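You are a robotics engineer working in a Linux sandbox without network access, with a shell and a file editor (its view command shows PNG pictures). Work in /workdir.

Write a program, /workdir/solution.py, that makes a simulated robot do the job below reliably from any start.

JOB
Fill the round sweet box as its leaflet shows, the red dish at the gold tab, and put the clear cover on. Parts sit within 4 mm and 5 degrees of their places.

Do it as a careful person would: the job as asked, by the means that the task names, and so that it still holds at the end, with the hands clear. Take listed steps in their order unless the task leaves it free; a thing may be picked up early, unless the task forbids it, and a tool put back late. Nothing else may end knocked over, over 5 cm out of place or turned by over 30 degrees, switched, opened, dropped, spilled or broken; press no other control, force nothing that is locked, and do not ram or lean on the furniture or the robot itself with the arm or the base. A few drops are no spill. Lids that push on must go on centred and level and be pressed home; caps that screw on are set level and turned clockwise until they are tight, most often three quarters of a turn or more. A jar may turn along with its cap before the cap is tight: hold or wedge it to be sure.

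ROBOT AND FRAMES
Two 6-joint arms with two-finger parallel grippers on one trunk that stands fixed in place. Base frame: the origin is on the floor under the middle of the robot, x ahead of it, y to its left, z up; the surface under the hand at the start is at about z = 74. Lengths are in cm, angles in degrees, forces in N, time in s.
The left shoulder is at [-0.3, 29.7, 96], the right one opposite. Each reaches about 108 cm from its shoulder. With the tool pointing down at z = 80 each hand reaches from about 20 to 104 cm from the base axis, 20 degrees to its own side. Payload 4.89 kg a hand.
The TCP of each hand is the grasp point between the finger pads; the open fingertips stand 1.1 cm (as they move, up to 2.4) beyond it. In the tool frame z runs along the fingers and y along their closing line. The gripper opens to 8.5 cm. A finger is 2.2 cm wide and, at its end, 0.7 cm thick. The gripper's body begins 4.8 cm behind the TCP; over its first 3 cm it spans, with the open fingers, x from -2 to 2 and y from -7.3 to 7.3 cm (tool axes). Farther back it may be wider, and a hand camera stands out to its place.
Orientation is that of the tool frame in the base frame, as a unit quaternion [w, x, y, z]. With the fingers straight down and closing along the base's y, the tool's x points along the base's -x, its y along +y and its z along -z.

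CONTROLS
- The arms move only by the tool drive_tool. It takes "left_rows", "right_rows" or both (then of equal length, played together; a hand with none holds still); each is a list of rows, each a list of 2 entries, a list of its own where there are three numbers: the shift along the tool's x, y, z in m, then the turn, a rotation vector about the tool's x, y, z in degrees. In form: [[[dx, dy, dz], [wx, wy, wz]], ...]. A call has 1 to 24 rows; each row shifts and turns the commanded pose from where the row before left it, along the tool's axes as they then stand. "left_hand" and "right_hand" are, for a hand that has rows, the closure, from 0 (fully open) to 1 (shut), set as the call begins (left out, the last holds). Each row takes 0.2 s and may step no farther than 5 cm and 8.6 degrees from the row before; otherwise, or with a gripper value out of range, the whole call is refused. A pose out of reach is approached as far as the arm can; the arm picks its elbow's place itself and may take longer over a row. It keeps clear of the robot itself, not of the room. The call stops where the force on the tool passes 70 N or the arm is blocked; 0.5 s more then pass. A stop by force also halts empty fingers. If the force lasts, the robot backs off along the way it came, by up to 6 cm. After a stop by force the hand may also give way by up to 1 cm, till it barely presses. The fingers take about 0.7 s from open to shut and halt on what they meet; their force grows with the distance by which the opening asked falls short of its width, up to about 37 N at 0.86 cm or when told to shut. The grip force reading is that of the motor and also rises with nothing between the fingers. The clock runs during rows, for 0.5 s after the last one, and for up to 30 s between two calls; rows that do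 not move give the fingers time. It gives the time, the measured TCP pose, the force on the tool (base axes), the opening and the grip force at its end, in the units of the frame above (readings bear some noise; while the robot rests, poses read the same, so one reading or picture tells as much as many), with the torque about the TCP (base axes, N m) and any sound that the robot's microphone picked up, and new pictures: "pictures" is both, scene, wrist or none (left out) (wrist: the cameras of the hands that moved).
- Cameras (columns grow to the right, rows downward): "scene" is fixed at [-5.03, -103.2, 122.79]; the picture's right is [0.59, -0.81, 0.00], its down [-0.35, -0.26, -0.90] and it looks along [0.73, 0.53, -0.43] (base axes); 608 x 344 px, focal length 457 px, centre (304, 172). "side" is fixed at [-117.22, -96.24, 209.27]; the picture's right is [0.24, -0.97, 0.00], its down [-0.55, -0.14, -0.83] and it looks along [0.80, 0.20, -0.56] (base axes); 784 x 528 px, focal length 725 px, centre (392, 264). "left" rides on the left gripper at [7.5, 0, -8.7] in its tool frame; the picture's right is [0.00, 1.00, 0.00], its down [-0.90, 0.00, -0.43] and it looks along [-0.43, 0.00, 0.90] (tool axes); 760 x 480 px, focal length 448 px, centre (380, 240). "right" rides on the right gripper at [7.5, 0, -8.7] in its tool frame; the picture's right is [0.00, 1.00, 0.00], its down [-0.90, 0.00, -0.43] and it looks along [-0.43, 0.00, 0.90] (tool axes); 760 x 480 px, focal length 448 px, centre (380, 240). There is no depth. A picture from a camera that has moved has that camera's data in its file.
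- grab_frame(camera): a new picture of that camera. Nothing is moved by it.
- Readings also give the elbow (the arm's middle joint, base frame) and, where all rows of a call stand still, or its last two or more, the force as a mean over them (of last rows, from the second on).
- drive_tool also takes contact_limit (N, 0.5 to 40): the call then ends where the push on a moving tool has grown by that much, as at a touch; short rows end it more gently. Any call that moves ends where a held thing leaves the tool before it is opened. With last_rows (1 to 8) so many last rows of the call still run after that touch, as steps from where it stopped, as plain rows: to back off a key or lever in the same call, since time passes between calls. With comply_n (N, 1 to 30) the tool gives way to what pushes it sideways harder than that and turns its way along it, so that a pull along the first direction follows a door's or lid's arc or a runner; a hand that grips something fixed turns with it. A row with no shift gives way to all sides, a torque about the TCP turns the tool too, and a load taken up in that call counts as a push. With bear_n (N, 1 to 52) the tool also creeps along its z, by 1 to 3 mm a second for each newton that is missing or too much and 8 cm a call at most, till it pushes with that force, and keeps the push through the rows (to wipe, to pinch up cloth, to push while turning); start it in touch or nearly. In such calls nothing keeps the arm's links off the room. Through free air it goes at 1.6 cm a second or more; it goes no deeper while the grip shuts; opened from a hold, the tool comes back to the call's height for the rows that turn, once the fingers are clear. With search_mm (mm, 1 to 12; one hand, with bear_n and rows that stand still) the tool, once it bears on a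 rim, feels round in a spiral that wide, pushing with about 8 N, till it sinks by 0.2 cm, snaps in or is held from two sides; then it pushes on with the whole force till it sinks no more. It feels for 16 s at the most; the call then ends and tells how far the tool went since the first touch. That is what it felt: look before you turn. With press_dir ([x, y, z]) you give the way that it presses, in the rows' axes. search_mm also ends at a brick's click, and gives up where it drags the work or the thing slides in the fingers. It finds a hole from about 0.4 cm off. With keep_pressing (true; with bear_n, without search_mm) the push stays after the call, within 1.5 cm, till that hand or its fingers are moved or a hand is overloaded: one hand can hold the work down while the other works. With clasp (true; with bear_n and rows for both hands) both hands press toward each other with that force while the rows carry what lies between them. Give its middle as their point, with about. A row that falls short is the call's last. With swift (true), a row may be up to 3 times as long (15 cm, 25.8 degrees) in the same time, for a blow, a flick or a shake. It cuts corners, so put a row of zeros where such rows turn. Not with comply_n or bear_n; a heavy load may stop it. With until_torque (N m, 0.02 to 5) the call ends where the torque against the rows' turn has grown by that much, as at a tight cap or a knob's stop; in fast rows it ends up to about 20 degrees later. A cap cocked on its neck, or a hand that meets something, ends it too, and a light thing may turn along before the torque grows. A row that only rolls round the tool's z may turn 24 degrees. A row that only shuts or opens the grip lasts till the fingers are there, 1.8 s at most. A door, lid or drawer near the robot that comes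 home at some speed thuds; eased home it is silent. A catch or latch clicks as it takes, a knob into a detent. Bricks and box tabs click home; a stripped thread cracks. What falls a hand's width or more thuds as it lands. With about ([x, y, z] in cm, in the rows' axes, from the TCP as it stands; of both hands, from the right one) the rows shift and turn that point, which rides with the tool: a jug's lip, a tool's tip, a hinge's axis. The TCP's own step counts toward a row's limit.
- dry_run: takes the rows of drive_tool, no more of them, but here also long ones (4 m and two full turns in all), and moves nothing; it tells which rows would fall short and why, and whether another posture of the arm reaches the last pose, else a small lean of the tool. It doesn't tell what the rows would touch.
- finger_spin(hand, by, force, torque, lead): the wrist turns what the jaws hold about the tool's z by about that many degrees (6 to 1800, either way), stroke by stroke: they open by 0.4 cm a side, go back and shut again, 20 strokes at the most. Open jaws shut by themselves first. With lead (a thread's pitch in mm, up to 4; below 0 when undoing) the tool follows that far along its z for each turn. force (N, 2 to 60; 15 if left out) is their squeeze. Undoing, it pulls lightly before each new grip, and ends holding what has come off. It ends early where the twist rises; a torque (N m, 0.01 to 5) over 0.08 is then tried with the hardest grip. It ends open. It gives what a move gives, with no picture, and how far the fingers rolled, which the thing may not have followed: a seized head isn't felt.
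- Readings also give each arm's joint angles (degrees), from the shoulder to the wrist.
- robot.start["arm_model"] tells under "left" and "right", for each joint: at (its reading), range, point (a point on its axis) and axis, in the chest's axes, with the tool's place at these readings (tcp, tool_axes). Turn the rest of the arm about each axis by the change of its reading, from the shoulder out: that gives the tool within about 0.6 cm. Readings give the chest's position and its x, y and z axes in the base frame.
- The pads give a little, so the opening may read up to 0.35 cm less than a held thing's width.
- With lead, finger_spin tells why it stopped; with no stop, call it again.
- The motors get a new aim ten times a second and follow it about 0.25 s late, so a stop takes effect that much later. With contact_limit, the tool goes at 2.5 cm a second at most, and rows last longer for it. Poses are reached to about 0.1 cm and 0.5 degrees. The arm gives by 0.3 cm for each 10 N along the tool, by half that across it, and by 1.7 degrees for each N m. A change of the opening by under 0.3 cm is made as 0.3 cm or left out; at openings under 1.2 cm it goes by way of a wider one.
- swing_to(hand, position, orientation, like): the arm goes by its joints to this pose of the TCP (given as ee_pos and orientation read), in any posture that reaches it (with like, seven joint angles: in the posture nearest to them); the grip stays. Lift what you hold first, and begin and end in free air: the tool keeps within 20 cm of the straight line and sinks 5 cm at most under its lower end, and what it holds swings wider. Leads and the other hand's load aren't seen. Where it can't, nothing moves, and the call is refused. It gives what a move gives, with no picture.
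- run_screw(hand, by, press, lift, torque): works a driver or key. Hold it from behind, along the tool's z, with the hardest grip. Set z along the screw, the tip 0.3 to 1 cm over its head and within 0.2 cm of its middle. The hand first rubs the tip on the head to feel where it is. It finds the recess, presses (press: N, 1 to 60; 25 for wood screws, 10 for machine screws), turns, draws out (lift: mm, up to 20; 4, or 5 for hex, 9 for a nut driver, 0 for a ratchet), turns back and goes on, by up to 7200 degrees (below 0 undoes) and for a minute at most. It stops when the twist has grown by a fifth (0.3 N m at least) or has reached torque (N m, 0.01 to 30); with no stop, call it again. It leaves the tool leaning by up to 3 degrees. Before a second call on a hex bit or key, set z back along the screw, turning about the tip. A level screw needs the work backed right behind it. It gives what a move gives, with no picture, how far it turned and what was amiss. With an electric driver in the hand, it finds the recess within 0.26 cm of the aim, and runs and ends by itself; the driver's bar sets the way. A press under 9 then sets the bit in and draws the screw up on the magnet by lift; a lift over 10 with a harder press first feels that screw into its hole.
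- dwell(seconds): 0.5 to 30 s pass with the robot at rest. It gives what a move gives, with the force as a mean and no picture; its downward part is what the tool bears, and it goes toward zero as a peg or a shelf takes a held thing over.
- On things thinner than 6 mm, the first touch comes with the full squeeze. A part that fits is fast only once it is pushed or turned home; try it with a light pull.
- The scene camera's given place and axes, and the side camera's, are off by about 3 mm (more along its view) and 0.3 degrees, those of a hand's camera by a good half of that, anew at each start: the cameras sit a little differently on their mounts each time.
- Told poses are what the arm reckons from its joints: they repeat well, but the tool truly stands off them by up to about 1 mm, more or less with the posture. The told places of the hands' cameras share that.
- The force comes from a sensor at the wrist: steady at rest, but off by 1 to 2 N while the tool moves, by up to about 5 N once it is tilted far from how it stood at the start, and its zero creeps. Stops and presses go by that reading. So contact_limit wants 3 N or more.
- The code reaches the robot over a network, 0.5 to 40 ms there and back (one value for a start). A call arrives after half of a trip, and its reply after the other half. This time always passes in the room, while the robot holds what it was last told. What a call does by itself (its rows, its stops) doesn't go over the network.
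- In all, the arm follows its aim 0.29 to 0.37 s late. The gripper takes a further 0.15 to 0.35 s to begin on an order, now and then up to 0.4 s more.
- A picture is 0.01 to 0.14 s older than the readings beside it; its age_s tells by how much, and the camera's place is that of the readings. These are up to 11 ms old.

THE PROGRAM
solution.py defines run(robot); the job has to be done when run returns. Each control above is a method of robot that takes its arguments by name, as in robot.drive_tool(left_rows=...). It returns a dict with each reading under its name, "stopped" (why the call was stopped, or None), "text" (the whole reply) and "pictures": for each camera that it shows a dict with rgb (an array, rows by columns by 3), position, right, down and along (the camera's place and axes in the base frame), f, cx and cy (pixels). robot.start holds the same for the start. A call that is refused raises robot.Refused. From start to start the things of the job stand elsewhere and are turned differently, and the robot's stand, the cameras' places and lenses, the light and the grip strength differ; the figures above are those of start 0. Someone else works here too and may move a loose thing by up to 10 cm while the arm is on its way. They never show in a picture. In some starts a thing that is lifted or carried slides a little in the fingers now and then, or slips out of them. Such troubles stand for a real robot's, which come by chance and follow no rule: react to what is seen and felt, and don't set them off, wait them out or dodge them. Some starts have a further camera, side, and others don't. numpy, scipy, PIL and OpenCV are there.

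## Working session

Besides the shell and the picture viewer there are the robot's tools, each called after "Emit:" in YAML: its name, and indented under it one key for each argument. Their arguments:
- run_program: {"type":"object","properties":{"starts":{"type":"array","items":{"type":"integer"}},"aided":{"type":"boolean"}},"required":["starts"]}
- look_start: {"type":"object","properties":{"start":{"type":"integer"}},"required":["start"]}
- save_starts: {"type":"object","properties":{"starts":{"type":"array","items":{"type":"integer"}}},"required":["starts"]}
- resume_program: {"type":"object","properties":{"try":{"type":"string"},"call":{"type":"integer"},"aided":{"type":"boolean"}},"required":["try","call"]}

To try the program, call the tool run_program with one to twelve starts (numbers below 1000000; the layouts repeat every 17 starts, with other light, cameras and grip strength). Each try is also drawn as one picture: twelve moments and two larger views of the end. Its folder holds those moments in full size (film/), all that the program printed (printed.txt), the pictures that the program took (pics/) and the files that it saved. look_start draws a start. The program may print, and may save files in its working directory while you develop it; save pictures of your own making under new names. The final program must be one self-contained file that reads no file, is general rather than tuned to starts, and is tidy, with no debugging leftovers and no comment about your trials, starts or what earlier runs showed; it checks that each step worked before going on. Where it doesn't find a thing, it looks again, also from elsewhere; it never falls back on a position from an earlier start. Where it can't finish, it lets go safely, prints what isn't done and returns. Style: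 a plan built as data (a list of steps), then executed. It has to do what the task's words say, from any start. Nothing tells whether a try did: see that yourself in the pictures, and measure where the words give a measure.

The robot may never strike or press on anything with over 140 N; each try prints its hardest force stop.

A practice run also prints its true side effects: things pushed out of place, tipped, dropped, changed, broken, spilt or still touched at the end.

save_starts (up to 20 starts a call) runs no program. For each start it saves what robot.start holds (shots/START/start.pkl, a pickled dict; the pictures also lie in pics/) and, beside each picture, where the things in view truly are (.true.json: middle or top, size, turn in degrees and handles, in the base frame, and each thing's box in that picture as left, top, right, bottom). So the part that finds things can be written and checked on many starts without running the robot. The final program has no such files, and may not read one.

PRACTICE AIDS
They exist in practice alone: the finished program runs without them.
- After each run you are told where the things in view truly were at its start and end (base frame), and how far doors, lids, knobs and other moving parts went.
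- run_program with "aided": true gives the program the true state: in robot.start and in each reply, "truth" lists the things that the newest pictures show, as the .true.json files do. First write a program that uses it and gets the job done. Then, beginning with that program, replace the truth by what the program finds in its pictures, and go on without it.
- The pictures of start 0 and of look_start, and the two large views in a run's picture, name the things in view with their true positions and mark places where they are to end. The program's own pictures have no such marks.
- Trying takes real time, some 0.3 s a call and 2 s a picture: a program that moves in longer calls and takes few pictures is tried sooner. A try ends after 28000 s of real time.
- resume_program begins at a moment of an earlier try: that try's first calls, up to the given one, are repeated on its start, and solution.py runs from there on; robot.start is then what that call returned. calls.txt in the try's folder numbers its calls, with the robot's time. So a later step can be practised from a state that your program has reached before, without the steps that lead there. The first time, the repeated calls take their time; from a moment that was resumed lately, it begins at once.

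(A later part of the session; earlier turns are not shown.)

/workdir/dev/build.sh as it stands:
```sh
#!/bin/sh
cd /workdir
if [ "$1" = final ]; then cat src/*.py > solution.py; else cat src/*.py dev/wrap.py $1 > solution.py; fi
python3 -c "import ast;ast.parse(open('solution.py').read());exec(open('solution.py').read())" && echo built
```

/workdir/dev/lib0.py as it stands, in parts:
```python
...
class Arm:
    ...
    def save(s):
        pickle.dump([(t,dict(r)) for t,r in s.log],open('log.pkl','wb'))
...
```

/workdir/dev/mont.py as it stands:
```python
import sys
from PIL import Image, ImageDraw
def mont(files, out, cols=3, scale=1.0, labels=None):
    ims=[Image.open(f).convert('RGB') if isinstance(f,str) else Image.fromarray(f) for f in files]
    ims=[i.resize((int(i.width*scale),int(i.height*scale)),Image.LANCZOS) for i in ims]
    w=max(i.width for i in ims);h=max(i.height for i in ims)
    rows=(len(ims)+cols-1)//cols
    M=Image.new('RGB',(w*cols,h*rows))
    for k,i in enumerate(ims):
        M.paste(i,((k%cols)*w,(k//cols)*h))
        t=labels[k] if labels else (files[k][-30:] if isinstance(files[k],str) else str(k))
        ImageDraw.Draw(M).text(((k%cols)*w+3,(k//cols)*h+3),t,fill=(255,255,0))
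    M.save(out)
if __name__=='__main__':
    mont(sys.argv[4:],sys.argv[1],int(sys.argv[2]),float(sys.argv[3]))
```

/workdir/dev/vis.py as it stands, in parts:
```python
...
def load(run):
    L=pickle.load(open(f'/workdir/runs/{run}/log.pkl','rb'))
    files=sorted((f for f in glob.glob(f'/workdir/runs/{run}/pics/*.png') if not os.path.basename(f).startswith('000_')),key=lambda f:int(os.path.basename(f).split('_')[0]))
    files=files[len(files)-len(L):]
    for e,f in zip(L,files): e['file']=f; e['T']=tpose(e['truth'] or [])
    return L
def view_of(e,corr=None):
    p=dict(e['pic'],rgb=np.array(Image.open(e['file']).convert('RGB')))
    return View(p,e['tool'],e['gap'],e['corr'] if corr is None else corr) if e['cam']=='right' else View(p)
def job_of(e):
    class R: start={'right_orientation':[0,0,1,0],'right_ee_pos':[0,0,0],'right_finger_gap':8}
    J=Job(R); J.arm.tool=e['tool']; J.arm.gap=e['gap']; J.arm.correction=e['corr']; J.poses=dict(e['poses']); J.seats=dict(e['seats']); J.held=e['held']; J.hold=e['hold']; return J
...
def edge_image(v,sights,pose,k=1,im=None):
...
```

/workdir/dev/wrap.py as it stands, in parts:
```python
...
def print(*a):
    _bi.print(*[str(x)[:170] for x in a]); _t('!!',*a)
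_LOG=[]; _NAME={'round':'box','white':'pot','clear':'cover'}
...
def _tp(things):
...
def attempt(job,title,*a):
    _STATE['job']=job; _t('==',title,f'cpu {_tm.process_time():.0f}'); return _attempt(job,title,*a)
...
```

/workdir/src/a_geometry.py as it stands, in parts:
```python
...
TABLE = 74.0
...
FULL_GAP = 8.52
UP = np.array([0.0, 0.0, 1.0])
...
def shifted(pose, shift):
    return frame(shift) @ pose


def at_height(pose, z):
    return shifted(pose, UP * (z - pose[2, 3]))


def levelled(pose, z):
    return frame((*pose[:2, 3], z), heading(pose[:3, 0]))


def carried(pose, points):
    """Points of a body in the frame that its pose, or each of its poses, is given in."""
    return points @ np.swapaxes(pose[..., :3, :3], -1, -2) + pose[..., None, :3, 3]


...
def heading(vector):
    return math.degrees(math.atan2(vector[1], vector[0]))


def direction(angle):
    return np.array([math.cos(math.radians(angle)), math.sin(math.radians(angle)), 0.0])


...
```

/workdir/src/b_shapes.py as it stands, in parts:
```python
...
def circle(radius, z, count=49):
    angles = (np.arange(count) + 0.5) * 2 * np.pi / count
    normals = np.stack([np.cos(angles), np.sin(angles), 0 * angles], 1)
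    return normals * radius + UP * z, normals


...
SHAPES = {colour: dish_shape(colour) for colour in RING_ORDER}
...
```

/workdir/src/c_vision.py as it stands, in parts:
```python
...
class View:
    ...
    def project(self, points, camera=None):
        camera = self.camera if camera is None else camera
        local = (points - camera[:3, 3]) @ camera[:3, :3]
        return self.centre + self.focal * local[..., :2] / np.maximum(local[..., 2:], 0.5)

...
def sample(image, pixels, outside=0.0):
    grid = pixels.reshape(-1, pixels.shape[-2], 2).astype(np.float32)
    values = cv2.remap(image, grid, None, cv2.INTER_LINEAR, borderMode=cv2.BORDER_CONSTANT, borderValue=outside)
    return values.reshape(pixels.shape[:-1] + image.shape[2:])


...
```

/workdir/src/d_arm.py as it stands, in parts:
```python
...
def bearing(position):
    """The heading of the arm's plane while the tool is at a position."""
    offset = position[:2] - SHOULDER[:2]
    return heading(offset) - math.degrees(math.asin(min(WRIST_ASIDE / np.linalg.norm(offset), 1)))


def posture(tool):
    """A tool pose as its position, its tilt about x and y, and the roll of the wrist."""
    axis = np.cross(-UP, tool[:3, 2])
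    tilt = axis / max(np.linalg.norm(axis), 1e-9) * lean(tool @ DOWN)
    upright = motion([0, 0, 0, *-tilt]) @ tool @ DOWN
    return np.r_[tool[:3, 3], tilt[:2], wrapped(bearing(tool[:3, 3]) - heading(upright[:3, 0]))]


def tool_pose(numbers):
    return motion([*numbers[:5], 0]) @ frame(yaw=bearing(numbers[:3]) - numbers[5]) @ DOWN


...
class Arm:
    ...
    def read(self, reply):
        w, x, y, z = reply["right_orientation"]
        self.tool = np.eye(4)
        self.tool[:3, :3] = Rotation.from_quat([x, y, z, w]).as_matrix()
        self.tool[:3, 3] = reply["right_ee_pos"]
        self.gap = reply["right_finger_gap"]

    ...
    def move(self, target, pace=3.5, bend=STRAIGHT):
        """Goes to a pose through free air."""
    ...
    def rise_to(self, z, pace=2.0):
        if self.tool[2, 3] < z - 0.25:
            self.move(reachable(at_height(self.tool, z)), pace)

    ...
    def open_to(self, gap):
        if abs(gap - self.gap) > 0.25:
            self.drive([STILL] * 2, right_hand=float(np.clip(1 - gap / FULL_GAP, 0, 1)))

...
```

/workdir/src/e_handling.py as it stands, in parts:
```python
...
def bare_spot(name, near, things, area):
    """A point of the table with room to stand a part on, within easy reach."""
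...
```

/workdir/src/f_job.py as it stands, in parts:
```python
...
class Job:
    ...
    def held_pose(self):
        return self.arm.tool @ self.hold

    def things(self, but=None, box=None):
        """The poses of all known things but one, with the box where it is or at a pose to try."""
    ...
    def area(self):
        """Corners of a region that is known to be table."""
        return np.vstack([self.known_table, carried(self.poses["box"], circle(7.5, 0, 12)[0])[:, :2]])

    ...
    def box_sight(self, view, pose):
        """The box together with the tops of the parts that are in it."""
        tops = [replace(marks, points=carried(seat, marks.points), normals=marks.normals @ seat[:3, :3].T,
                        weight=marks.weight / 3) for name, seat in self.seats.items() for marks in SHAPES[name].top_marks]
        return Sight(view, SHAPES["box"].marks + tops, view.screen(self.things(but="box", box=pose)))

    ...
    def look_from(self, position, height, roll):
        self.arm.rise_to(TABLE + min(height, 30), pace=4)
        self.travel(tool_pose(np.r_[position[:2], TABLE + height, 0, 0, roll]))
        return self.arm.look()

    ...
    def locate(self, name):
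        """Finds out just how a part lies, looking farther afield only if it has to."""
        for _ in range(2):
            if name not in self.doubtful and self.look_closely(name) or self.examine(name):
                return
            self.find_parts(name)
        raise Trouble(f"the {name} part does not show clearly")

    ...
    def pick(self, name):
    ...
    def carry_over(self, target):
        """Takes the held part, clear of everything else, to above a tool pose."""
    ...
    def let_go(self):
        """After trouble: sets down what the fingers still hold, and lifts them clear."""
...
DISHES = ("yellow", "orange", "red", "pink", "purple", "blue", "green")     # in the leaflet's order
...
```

View /workdir/runs/008_start0/film.png

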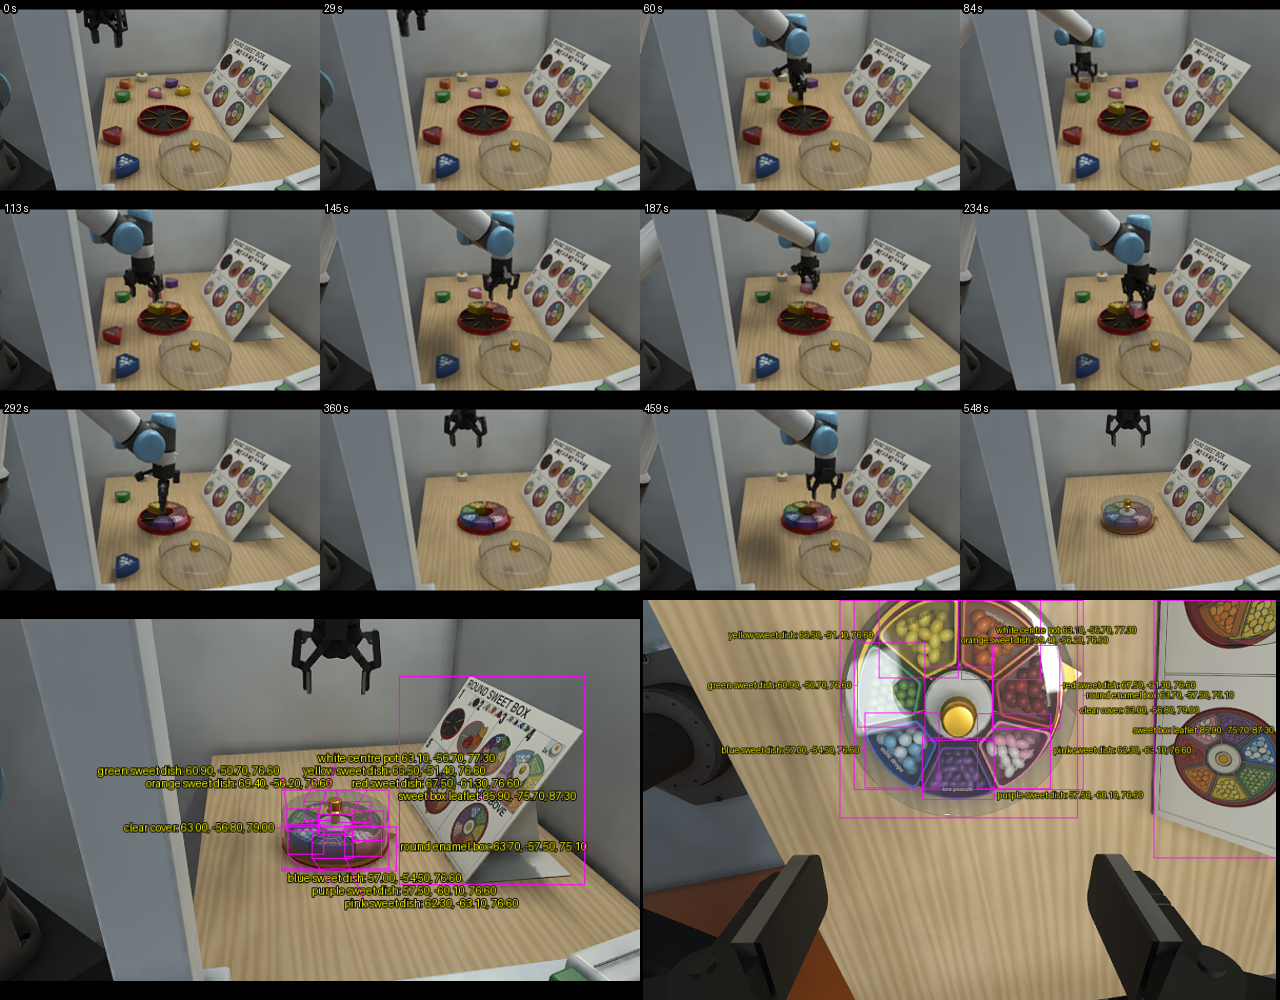

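```bash
cd /workdir && tail -32 runs/008_start0/trace.txt | cut -c1-190; cat > dev/t5.py <<'E'
exec(open('/workdir/dev/vis.py').read())
L=load('008_start0')
idx=[i for i,e in enumerate(L) if 'review' in e['where']]
print(idx,[L[i]['where'][-3:] for i in idx[:5]])
ims=[]
for i in idx[:4]:
    e=L[i]; v=view_of(e); J=job_of(e)
    ims.append(np.clip(v.colour,0,255).astype(np.uint8))
Image.fromarray(np.vstack([np.hstack(ims[:2]),np.hstack(ims[2:])])).save('/workdir/pics/a.png')
E
python3 dev/t5.py
```

```text
  #241 t511.9 n10  p[45.84, -78.1, 90.38] q6 3.5 F[-0.9, -0.4, -3.0] g2.64 
  #242 t515.4 n14  p[62.89, -56.91, 90.36] q6 32.2 F[-1.0, -0.2, -2.7] g2.64 
  #243 picture 59
      refine see_held (62.84,-56.88,81.39 y-0.1 l0.0) s0.68 a0.98 n87
      refine see_held (62.85,-56.88,81.39 y-0.1 l0.0) s0.68 a0.98 n87
    held cover (62.84,-56.88,81.39 y-0.1 l0.0)  T[-0.06, -0.08, 0.09] in tool [0.01, -0.02, 8.97] pitch 0.3
    box (62.89,-56.84,74.00 y-45.8 l0.0) s0.51 a0.94 n595  T[-0.18, 0.01, 0.0] 0.2
    offset cover [-0.0, -0.06, 6.67, 0.02, -0.02, 45.71]
  #244 t517.1 n4  p[63.01, -56.84, 90.4] q6 32.4 F[-0.4, -0.2, -2.6] g2.64 
  #245 t521.1 n17 {'contact_limit': 7} p[63.02, -56.81, 86.95] q6 32.4 F[0.4, 0.1, -2.1] g2.64 
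  #246 t525.1 n17 {'contact_limit': 7} p[62.94, -56.89, 83.77] q6 32.3 F[-0.6, 0.1, -3.2] g2.64 stopped in row 17 (right hand): the force on the tool changed by as much as was asked; the com
    offset cover [0.04, -0.03, 0.08, -0.11, -0.12, 45.71]
  #247 t526.5 n2 {'right_hand': 0.5375586854460093} p[62.94, -56.9, 83.77] q6 32.3 F[-0.5, 0.5, -0.6] g3.92 
  #248 t528.9 n9  p[62.93, -56.88, 89.75] q6 32.3 F[0.2, -0.4, -1.3] g3.92 
  #249 t530.7 n2 {'right_hand': 0.0} p[62.93, -56.88, 89.75] q6 32.3 F[0.4, -0.3, -1.0] g8.51 
  #250 t533.5 n11  p[63.04, -56.83, 104.0] q6 32.4 F[-0.4, 0.5, -1.5] g8.51 
  #251 picture 60
    box (62.89,-56.82,74.00 y-45.8 l0.0) s0.51 a0.84 n675  T[-0.19, 0.04, 0.0] 0.2
      refine confirm (62.90,-56.90,74.72 y-0.1 l0.0) s0.35 a1.00 n18
  #252 t539.1 n24  p[62.89, -56.95, 104.39] q6 -119.9 F[-0.8, -0.1, -1.2] g8.51 
  #253 picture 61
  #254 t543.5 n19  p[62.88, -56.98, 104.42] q6 -0.3 F[-0.9, 0.2, -1.1] g8.51 
  #255 picture 62
  #256 t548.1 n20  p[62.89, -56.9, 104.42] q6 120.0 F[-0.3, 0.0, -0.5] g8.51 
  #257 picture 63
    anyhow cover (62.89,-56.86,74.81 y38.0 l0.3) s0.40 a0.80 n72  T[-0.11, -0.06, 0.11]
    anyhow cover (67.75,-49.01,73.69 y42.6 l34.4) s0.35 a0.16 n34  T[4.75, 7.79, -1.01]
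    anyhow cover (81.45,-72.97,81.43 y-152.7 l50.3) s0.32 a0.13 n19  T[18.45, -16.17, 6.73]
    box (62.89,-56.83,74.00 y-45.8 l0.0) s0.54 a0.85 n676  T[-0.19, 0.02, 0.0] 0.2
    offset cover [0.02, -0.02, 0.09, 0.2, -0.29, 83.79]
== take the hand away cpu 41
!! The box is filled and covered.
[40, 41, 42, 43, 44, 45, 46, 47, 48, 49, 50, 51] [['review', 'look_from', 'look'], ['examine', 'look_from', 'look'], ['examine', 'look_from', 'look'], ['examine', 'look_from', 'look'], ['fit_part', 'pick', 'look']]
```

View /workdir/pics/a.png

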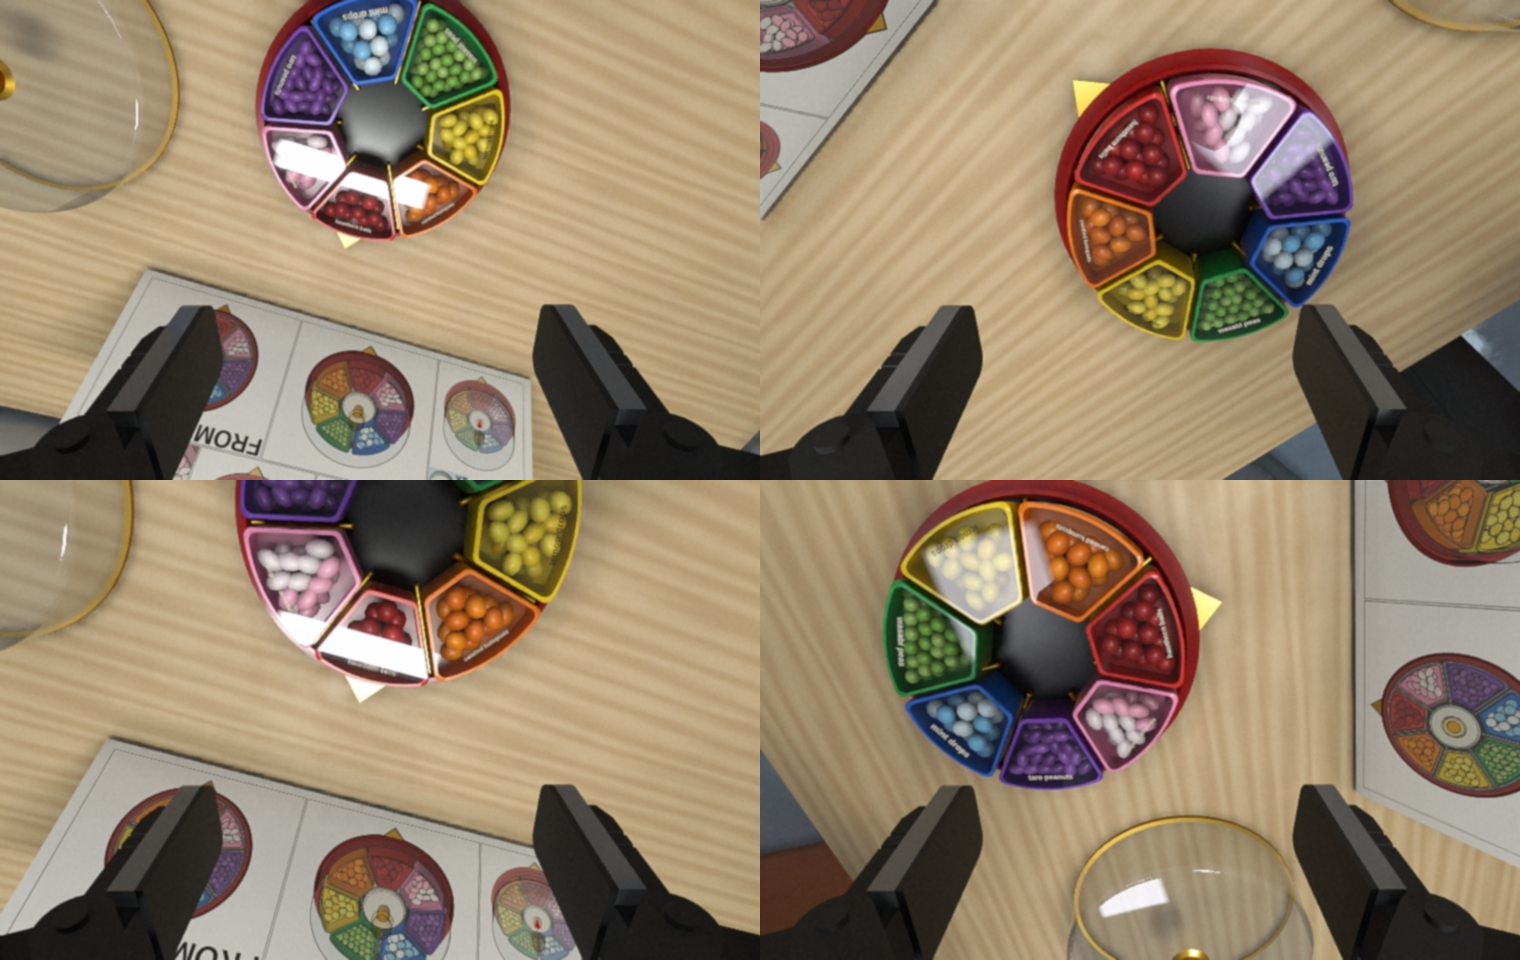

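```bash
cd /workdir && cat > dev/t5.py <<'E'
exec(open('/workdir/dev/vis.py').read())
L=load('007_start2'); print([t for t in L[102]['truth'] if 'green' in t['name']])
for run in ('007_start0','007_start1','007_start2','007_start3','008_start0'):
    L=load(run); out=[]; pots=[]; mx=[]
    for e in L:
        if e['cam']!='right': continue
        raw=np.array(Image.open(e['file']).convert('RGB')); m=cv2.GaussianBlur(raw.astype(np.float32),(0,0),1.5)
        mx.append(m.min(-1).max())
        if 'pot' in e['T'] and ('pick' in e['where'] or 'look_closely' in e['where'] or 'find_parts' in e['where']):
            v=view_of(e); px=v.project(carried(e['T']['pot'],circle(2.5,3.45)[0]))
            if (px>5).all() and (px<(755,300)).all(): pots.append(int(np.median(sample(m,px).min(-1))))
    print(run,'max of min channel',np.percentile(mx,[10,50,75,90,100]).round(),'pot',pots)
E
python3 dev/t5.py
```

```text
[{'name': 'green sweet dish', 'centre': [62.6, -41.2, 76.3], 'size': [7.3, 5.6, 3.8], 'yaw': -143.0, 'tilt': 9, 'foot_top_z': [73.9, 78.7]}]
007_start0 max of min channel [170. 239. 253. 255. 255.] pot [159, 213, 161, 178, 138, 199, 163, 164, 150]
007_start1 max of min channel [164. 204. 231. 246. 255.] pot [162, 130, 139, 136, 133, 140, 137, 134, 139, 146, 158, 139, 150, 143, 153, 152, 142]
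007_start2 max of min channel [173. 228. 244. 253. 255.] pot [215, 178, 167, 176, 189, 164, 183, 179, 171, 184, 189, 186, 182, 177, 177, 183, 185, 175, 188, 179, 202, 186, 183, 172, 189, 179, 175, 190, 181, 171, 177, 167, 188, 192]
007_start3 max of min channel [161. 241. 255. 255. 255.] pot [183, 187, 196, 166, 153, 151, 181, 168, 173, 199, 159, 175, 143]
008_start0 max of min channel [161. 242. 252. 255. 255.] pot [152]
```

```bash
cd /workdir && cat > dev/drops.py <<'E'

# ---- collect pictures of dropped parts
def _drop(job,name,rnd,mode):
    arm=job.arm
    try:
        job.locate(name); job.pick(name)
    except Trouble as t:
        print('skip',name,t); job.let_go(); return
    box=job.poses['box']
    if mode=='box':
        a=rnd.uniform(0,360); r=rnd.uniform(2,12) if name!='cover' else rnd.uniform(4,16)
        a=heading(job.held_pose()[:3,3]-box[:3,3])+rnd.uniform(-70,70)
        xy=box[:3,3]+r*direction(a)
        tool=at_height(shifted(arm.tool,xy-arm.tool[:3,3]),arm.tool[2,3])
        job.carry_over(tool)
    else:
        spot=bare_spot(name,job.held_pose()[:2,3],job.things(but=name),job.area())
        tool=at_height(shifted(arm.tool,np.r_[spot,0]-arm.tool[:3,3]),arm.tool[2,3])
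        job.carry_over(tool)
        n=posture(arm.tool); n[2]+=rnd.uniform(2,6); n[5]=rnd.choice([0,170]); arm.move(tool_pose(n))
        ax=np.cross(-UP,direction(bearing(arm.tool[:3,3]))); n[3:5]=ax[:2]*rnd.uniform(40,75); arm.move(tool_pose(n))
    P=job.held_pose(); arm.open_to(FULL_GAP); job.held=None; arm.rest()
    job.poses[name]=levelled(P,TABLE); arm.rise_to(TABLE+22)
    views=[job.look_from(P[:3,3],17+1.3*SHAPES[name].radius,roll) for roll in (-120,0,120)]
    for e in _LOG[-3:]: e['drop']=name
    T=[t for t in _LOG[-1]['truth']+_LOG[-2]['truth']+_LOG[-3]['truth'] if _NAME.get(t['name'].split()[0],t['name'].split()[0])==name]
    print('dropped',name,mode,T[:1] and (T[0]['centre'],T[0].get('tilt'),T[0]['foot_top_z']))
    if T: job.poses[name]=_tp(T[:1])[name]
def _script(job):
    rnd=np.random.default_rng(int(abs(job.start['right_ee_pos'][0]*100)))
    k=rnd.integers(0,4); order=list(rnd.permutation(DISHES))
    for n in order[:k]: attempt(job,'put '+n,Job.fit_part,(str(n),))
    rest=[str(n) for n in order[k:]]
    for i,n in enumerate(rest[:2]+['pot']+rest[2:5]+['cover']):
        try: _drop(job,n,rnd,'box' if (i%2==0 and n!='pot') or n=='cover' or (n=='pot' and rnd.random()<.6) else 'tilt')
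        except Trouble as t:
            print('trouble',n,t); job.arm.open_to(FULL_GAP); job.held=None; job.arm.rise_to(TABLE+22)
PLAN=PLAN[:2]+[('drops',_script,())]
E
dev/build.sh dev/drops.py
```

```text
built
```

Emit:
run_program:
  starts: [4,5,6,7,8]
  aided: true

```text
start 4: the program ran to its end; ended at 387 s after 175 calls; force stops 0; side effects: none; picture: runs/009_start4/film.png
truly, at the start (base frame, cm): round enamel box middle [65.0, -58.2, 75.1], turned 142.0 degrees; red sweet dish middle [42.9, -50.1, 75.9], turned 166.0 degrees; orange sweet dish middle [88.7, -20.4, 75.9], turned 74.0 degrees; yellow sweet dish middle [82.2, -47.0, 75.9], turned 86.0 degrees; green sweet dish middle [66.1, -27.6, 75.9], turned -72.0 degrees; blue sweet dish middle [33.1, -56.6, 75.9], turned 94.0 degrees; purple sweet dish middle [93.5, -37.9, 75.9], turned -20.0 degrees; pink sweet dish middle [72.4, -36.2, 75.9], turned 107.0 degrees; white centre pot middle [76.5, -17.2, 76.6], turned -143.0 degrees; clear cover middle [41.9, -72.6, 78.3], turned -134.0 degrees; sweet box leaflet middle [79.8, -81.4, 87.3], turned -134.0 degrees
truly, at the end (base frame, cm): round enamel box middle [65.0, -58.2, 75.1], turned 142.0 degrees; red sweet dish middle [57.7, -46.6, 76.8], turned 121.0 degrees; orange sweet dish middle [64.9, -57.6, 77.3], turned 75.0 degrees; yellow sweet dish middle [78.7, -62.4, 76.8], turned 28.0 degrees; green sweet dish middle [87.4, -33.3, 76.6], turned 106.0 degrees; blue sweet dish middle [63.2, -65.1, 76.6], turned -12.0 degrees; purple sweet dish middle [68.5, -63.9, 76.6], turned 40.0 degrees; pink sweet dish middle [80.5, -32.2, 75.9], turned 64.0 degrees; white centre pot middle [72.0, -20.2, 76.6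], turned -144.0 degrees; clear cover middle [57.2, -67.8, 80.6], turned -135.0 degrees; sweet box leaflet middle [79.8, -81.4, 87.3], turned -134.0 degrees
dropped orange box ([64.8, -57.6, 77.3], 20, [73.9, 80.6])
dropped red tilt ([57.7, -46.6, 76.8], 90, [74.0, 79.6])
skip pot the pot part is no longer between the fingers
trouble pink stopped in row 10 (right hand): the held thing left the tool; the commanded pose is now the measured one
dropped yellow box ([78.7, -62.4, 76.8], 90, [74.0, 79.6])
dropped green tilt ([87.4, -33.3, 76.6], 90, [72.1, 81.1])
dropped cover box ([57.2, -67.8, 80.6], 14, [73.5, 87.7])
The box is filled and covered.

start 5: the program ran to its end; ended at 104 s after 54 calls; force stops 0; side effects: none; picture: runs/009_start5/film.png
truly, at the start (base frame, cm): round enamel box middle [62.1, -52.2, 75.1], turned -134.0 degrees; red sweet dish middle [40.2, -57.3, 75.9], turned 111.0 degrees; orange sweet dish middle [86.6, -25.6, 75.9], turned 127.0 degrees; yellow sweet dish middle [84.6, -48.5, 75.9], turned -37.0 degrees; green sweet dish middle [66.8, -28.2, 75.9], turned 147.0 degrees; blue sweet dish middle [29.0, -66.1, 75.9], turned 66.0 degrees; purple sweet dish middle [94.4, -40.4, 75.9], turned -121.0 degrees; pink sweet dish middle [81.0, -31.9, 75.9], turned 149.0 degrees; white centre pot middle [77.3, -19.8, 76.6], turned -20.0 degrees; clear cover middle [49.6, -74.5, 78.3], turned -37.0 degrees
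truly, at the end (base frame, cm): round enamel box middle [62.1, -52.2, 75.1], turned -134.0 degrees; red sweet dish middle [40.2, -57.3, 75.9], turned 111.0 degrees; orange sweet dish middle [86.6, -25.6, 75.9], turned 127.0 degrees; yellow sweet dish middle [84.6, -48.5, 75.9], turned -37.0 degrees; green sweet dish middle [66.8, -28.2, 75.9], turned 147.0 degrees; blue sweet dish middle [29.0, -66.1, 75.9], turned 66.0 degrees; purple sweet dish middle [94.4, -40.4, 75.9], turned -121.0 degrees; pink sweet dish middle [81.0, -31.9, 75.9], turned 149.0 degrees; white centre pot middle [77.3, -19.8, 76.6], turned -20.0 degrees; clear cover middle [49.6, -74.5, 78.3], turned -37.0 degrees; sweet box leaflet middle [91.1, -66.7, 87.3], turned -135.0 degrees
find the box and its tab: the box is not where it was
find the box and its tab: the box is not where it was
find the box and its tab: the box is not where it was
find the box and its tab: the box is not where it was
find the box and its tab: the box is not where it was
find the box and its tab: the box is not where it was
find the box and its tab: the box is not where it was
Not done: find the box and its tab; find the parts; drops

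start 6: the program ran to its end; ended at 469 s after 200 calls; force stops 0; side effects: none; picture: runs/009_start6/film.png
truly, at the start (base frame, cm): round enamel box middle [62.3, -53.1, 75.1], turned -135.0 degrees; red sweet dish middle [33.0, -59.0, 75.9], turned 96.0 degrees; orange sweet dish middle [81.4, -30.0, 75.9], turned 149.0 degrees; yellow sweet dish middle [83.3, -44.4, 75.9], turned -31.0 degrees; green sweet dish middle [63.4, -28.5, 75.9], turned 2.0 degrees; blue sweet dish middle [26.2, -69.7, 75.9], turned 67.0 degrees; purple sweet dish middle [94.7, -42.3, 75.9], turned -51.0 degrees; pink sweet dish middle [71.2, -38.2, 75.9], turned -50.0 degrees; white centre pot middle [77.9, -15.1, 76.6], turned 13.0 degrees; clear cover middle [46.8, -77.6, 78.3], turned -30.0 degrees; spray bottle trigger middle [14.5, -103.5, 102.5], turned to -0.0 degrees (shut 0.0, open 20.0); spray bottle middle [17.7, -105.4, 93.5], turned -30.0 degrees
truly, at the end (base frame, cm): round enamel box middle [62.3, -53.1, 75.1], turned -135.0 degrees; red sweet dish middle [58.5, -49.2, 76.6], turned -135.0 degrees; orange sweet dish middle [78.1, -9.5, 76.6], turned 97.0 degrees; yellow sweet dish middle [64.1, -48.6, 80.4], turned -28.0 degrees; green sweet dish middle [72.0, -34.4, 75.9], turned 173.0 degrees; blue sweet dish middle [62.0, -60.8, 78.0], turned 68.0 degrees; purple sweet dish middle [68.3, -50.3, 76.6], turned 122.0 degrees; pink sweet dish middle [63.7, -47.4, 76.6], turned 174.0 degrees; white centre pot middle [94.2, -47.9, 77.2], turned -104.0 degrees; clear cover middle [67.5, -63.9, 79.7], turned -30.0 degrees; sweet box leaflet middle [88.8, -72.7, 87.3], turned -130.0 degrees
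truly, parts that move: spray bottle trigger turns from 0 (shut) to 20 (open) degrees: -0 at the start, -0 to -0 on the way, -0 at the end
dropped yellow box ([64.1, -48.6, 80.4], 0, [78.5, 82.3])
dropped green tilt ([72.0, -34.4, 75.9], 0, [74.0, 77.8])
dropped pot tilt ([94.2, -47.9, 77.2], 90, [73.5, 80.9])
dropped orange tilt ([78.1, -9.5, 76.6], 90, [72.1, 81.1])
dropped blue box ([62.0, -60.7, 78.0], 5, [75.7, 80.3])
dropped cover box ([67.5, -63.9, 79.7], 8, [73.4, 86.1])
The box is filled and covered.

start 7: the program ran to its end; ended at 110 s after 53 calls; force stops 0; side effects: none; picture: runs/009_start7/film.png
truly, at the start (base frame, cm): round enamel box middle [62.3, -53.1, 75.1], turned -135.0 degrees; red sweet dish middle [38.9, -62.2, 75.9], turned -149.0 degrees; orange sweet dish middle [86.2, -29.6, 75.9], turned 44.0 degrees; yellow sweet dish middle [79.8, -45.7, 75.9], turned 84.0 degrees; green sweet dish middle [63.9, -26.9, 75.9], turned -134.0 degrees; blue sweet dish middle [29.1, -67.2, 75.9], turned 152.0 degrees; purple sweet dish middle [95.3, -41.3, 75.9], turned 156.0 degrees; pink sweet dish middle [71.2, -34.6, 75.9], turned 123.0 degrees; white centre pot middle [76.3, -19.7, 76.6], turned 132.0 degrees; clear cover middle [49.0, -78.8, 78.3], turned 42.0 degrees
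truly, at the end (base frame, cm): round enamel box middle [62.3, -53.1, 75.1], turned -135.0 degrees; red sweet dish middle [38.9, -62.2, 75.9], turned -149.0 degrees; orange sweet dish middle [86.2, -29.6, 75.9], turned 44.0 degrees; yellow sweet dish middle [79.8, -45.7, 75.9], turned 84.0 degrees; green sweet dish middle [63.9, -26.9, 75.9], turned -134.0 degrees; blue sweet dish middle [29.1, -67.2, 75.9], turned 152.0 degrees; purple sweet dish middle [95.3, -41.3, 75.9], turned 156.0 degrees; pink sweet dish middle [71.2, -34.6, 75.9], turned 123.0 degrees; white centre pot middle [76.3, -19.7, 76.6], turned 132.0 degrees; clear cover middle [49.0, -78.8, 78.3], turned 42.0 degrees; sweet box leaflet middle [89.9, -71.5, 87.3], turned -140.0 degrees
find the box and its tab: the box is not where it was
find the box and its tab: the box is not where it was
find the box and its tab: the box is not where it was
find the box and its tab: the box is not where it was
find the box and its tab: the box is not where it was
find the box and its tab: the box is not where it was
find the box and its tab: the box is not where it was
Not done: find the box and its tab; find the parts; drops

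start 8: the program ran to its end; ended at 427 s after 196 calls; force stops 0; side effects: none; picture: runs/009_start8/film.png
truly, at the start (base frame, cm): round enamel box middle [63.6, -53.9, 75.1], turned -133.0 degrees; red sweet dish middle [33.0, -60.6, 75.9], turned 165.0 degrees; orange sweet dish middle [83.8, -27.5, 75.9], turned -107.0 degrees; yellow sweet dish middle [79.2, -45.1, 75.9], turned 43.0 degrees; green sweet dish middle [58.9, -30.8, 75.9], turned 119.0 degrees; blue sweet dish middle [20.7, -70.3, 75.9], turned 3.0 degrees; purple sweet dish middle [86.8, -39.7, 75.9], turned -45.0 degrees; pink sweet dish middle [73.4, -32.2, 75.9], turned -158.0 degrees; white centre pot middle [76.5, -18.1, 76.6], turned 103.0 degrees; clear cover middle [46.4, -76.0, 78.3], turned 125.0 degrees; spray bottle middle [17.7, -105.4, 93.5], turned -30.0 degrees
truly, at the end (base frame, cm): round enamel box middle [63.6, -53.9, 75.1], turned -133.0 degrees; red sweet dish middle [48.6, -46.1, 76.6], turned 85.0 degrees; orange sweet dish middle [57.9, -55.5, 76.6], turned -82.0 degrees; yellow sweet dish middle [84.0, -39.6, 77.1], turned 31.0 degrees; green sweet dish middle [66.5, -60.5, 76.6], turned 21.0 degrees; blue sweet dish middle [64.1, -53.6, 77.3], turned -71.0 degrees; purple sweet dish middle [69.5, -51.0, 76.6], turned 124.0 degrees; pink sweet dish middle [80.1, -24.5, 76.6], turned -25.0 degrees; white centre pot middle [71.5, -49.6, 81.1], turned 102.0 degrees; clear cover middle [52.6, -59.4, 79.7], turned 126.0 degrees
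dropped blue box ([64.1, -53.6, 77.3], 90, [72.8, 81.8])
dropped yellow tilt ([84.0, -39.6, 77.1], 61, [73.8, 80.5])
dropped pot box ([71.5, -49.6, 81.1], 0, [78.5, 83.8])
dropped pink tilt ([80.1, -24.5, 76.6], 90, [72.1, 81.1])
dropped red box ([48.9, -50.3, 76.6], 90, [72.1, 81.1])
dropped cover box ([52.6, -59.4, 79.7], 8, [73.7, 85.7])
The box is filled and covered.
```

```bash
cd /workdir && for s in 5 7; do grep -v '^  #' runs/009_start$s/trace.txt | cut -c1-150 | head -14; done; grep -B8 -A3 'skip pot' runs/009_start4/trace.txt | cut -c1-170; cat > dev/t5.py <<'E'
exec(open('/workdir/dev/vis.py').read())
ims=[]
for run in ('009_start5','009_start7'):
    L=load(run)
    for e in L[:2]:
        v=view_of(e); J=job_of(e)
        ims.append(edge_image(v,[J.box_sight(v,e['T']['box'])],e['T']['box']))
Image.fromarray(np.vstack([np.hstack(ims[:2]),np.hstack(ims[2:])])).save('/workdir/pics/a.png')
E
python3 dev/t5.py
```

```text
== find the box and its tab cpu 0
    detect box (62.44,-52.83,74.00 y136.6 l0.0) s0.80 a0.73 n219 v1.00 
    box (62.76,-52.88,74.00 y136.3 l0.0) s0.62 a0.70 n175  T[0.01, -0.06, 0.0] 0.3
    box (62.75,-53.03,74.00 y136.4 l0.0) s0.68 a0.51 n144  T[0.01, -0.2, 0.0] 0.4
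    detect box (62.75,-53.02,74.00 y136.4 l0.0) s0.68 a0.55 n156 v0.85  T[0.0, -0.2, 0.0] 0.4
    box (62.75,-53.02,74.00 y136.4 l0.0) s0.68 a0.54 n153  T[0.01, -0.2, 0.0] 0.4
!! find the box and its tab: the box is not where it was
    detect box (62.76,-52.82,74.00 y136.4 l0.0) s0.60 a0.84 n238 v0.87  T[0.02, 0.0, 0.0] 0.4
    box (62.77,-52.88,74.00 y136.4 l0.0) s0.62 a0.75 n188  T[0.02, -0.06, 0.0] 0.4
    box (62.78,-53.06,74.00 y136.4 l0.0) s0.67 a0.52 n148  T[0.03, -0.23, 0.0] 0.4
    detect box (62.78,-53.05,74.00 y136.4 l0.0) s0.67 a0.51 n146 v0.85  T[0.03, -0.23, 0.0] 0.4
    box (62.78,-53.06,74.00 y136.4 l0.0) s0.67 a0.52 n148  T[0.03, -0.23, 0.0] 0.4
!! find the box and its tab: the box is not where it was
    detect box (62.77,-52.85,74.00 y85.0 l0.0) s0.58 a0.78 n233 v0.91  T[0.02, -0.02, 0.0] -51.0
== find the box and its tab cpu 0
    detect box (62.81,-54.12,74.00 y134.7 l0.0) s0.85 a0.87 n277 v1.00 
    box (62.71,-54.04,74.00 y134.7 l0.0) s0.60 a0.82 n207  T[-0.22, -0.3, 0.0] -0.3
    box (63.15,-53.94,74.00 y134.7 l0.0) s0.71 a0.60 n174  T[0.21, -0.2, 0.0] -0.3
    detect box (63.15,-53.94,74.00 y134.7 l0.0) s0.71 a0.60 n175 v0.87  T[0.21, -0.2, 0.0] -0.3
    box (63.15,-53.94,74.00 y134.7 l0.0) s0.71 a0.60 n175  T[0.21, -0.2, 0.0] -0.3
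    box (72.01,-46.87,74.00 y-4.5 l0.0) s0.22 a0.14 n38  T[9.07, 6.87, 0.0] -139.5
    box (68.46,-46.76,74.00 y-155.7 l0.0) s0.20 a0.13 n38  T[5.52, 6.98, 0.0] 69.3
!! find the box and its tab: the box is not where it was
    detect box (62.70,-54.04,74.00 y134.7 l0.0) s0.56 a0.86 n243 v0.85  T[-0.24, -0.31, 0.0] -0.3
    box (62.69,-54.03,74.00 y134.7 l0.0) s0.61 a0.83 n209  T[-0.24, -0.29, 0.0] -0.3
    box (63.13,-53.97,74.00 y134.8 l0.0) s0.71 a0.62 n182  T[0.19, -0.23, 0.0] -0.2
    detect box (63.13,-53.96,74.00 y134.8 l0.0) s0.71 a0.61 n178 v0.88  T[0.19, -0.23, 0.0] -0.2
    box (63.13,-53.97,74.00 y134.8 l0.0) s0.71 a0.61 n179  T[0.19, -0.23, 0.0] -0.2
  #93 picture 26
    detect pot (76.41,-17.05,74.00 y0.0 l0.0) s0.90 a1.00 n66 v1.00  T[-0.09, 0.15, 0.0]
    grasp pot grip 0 pitch 0 lean 0
  #94 t210.7 n2 {'right_hand': 0.4894366197183099} p[76.44, -17.11, 86.59] q6 -5.7 F[-0.1, -0.1, 0.3] g4.33 
  #95 t212.3 n5  p[76.37, -17.04, 83.08] q6 -5.6 F[-0.3, -0.2, 0.1] g4.33 
  #96 t215.6 n13 {'contact_limit': 6} p[76.31, -17.03, 80.1] q6 -6.0 F[-0.3, 0.2, 0.5] g4.33 
  #97 picture 27
      refine pick (76.38,-17.12,74.00 y-0.0 l0.0) s0.11 a0.02 n1
!! skip pot the pot part is no longer between the fingers
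  #98 t217.1 n4  p[76.31, -17.03, 80.1] q6 -6.0 F[0.1, 0.3, 0.7] g4.33 
  #99 t219.5 n9  p[76.38, -17.04, 86.49] q6 -6.0 F[-0.2, 0.5, -0.8] g4.33 
    grasp pink grip 0 pitch 0 lean 0
```

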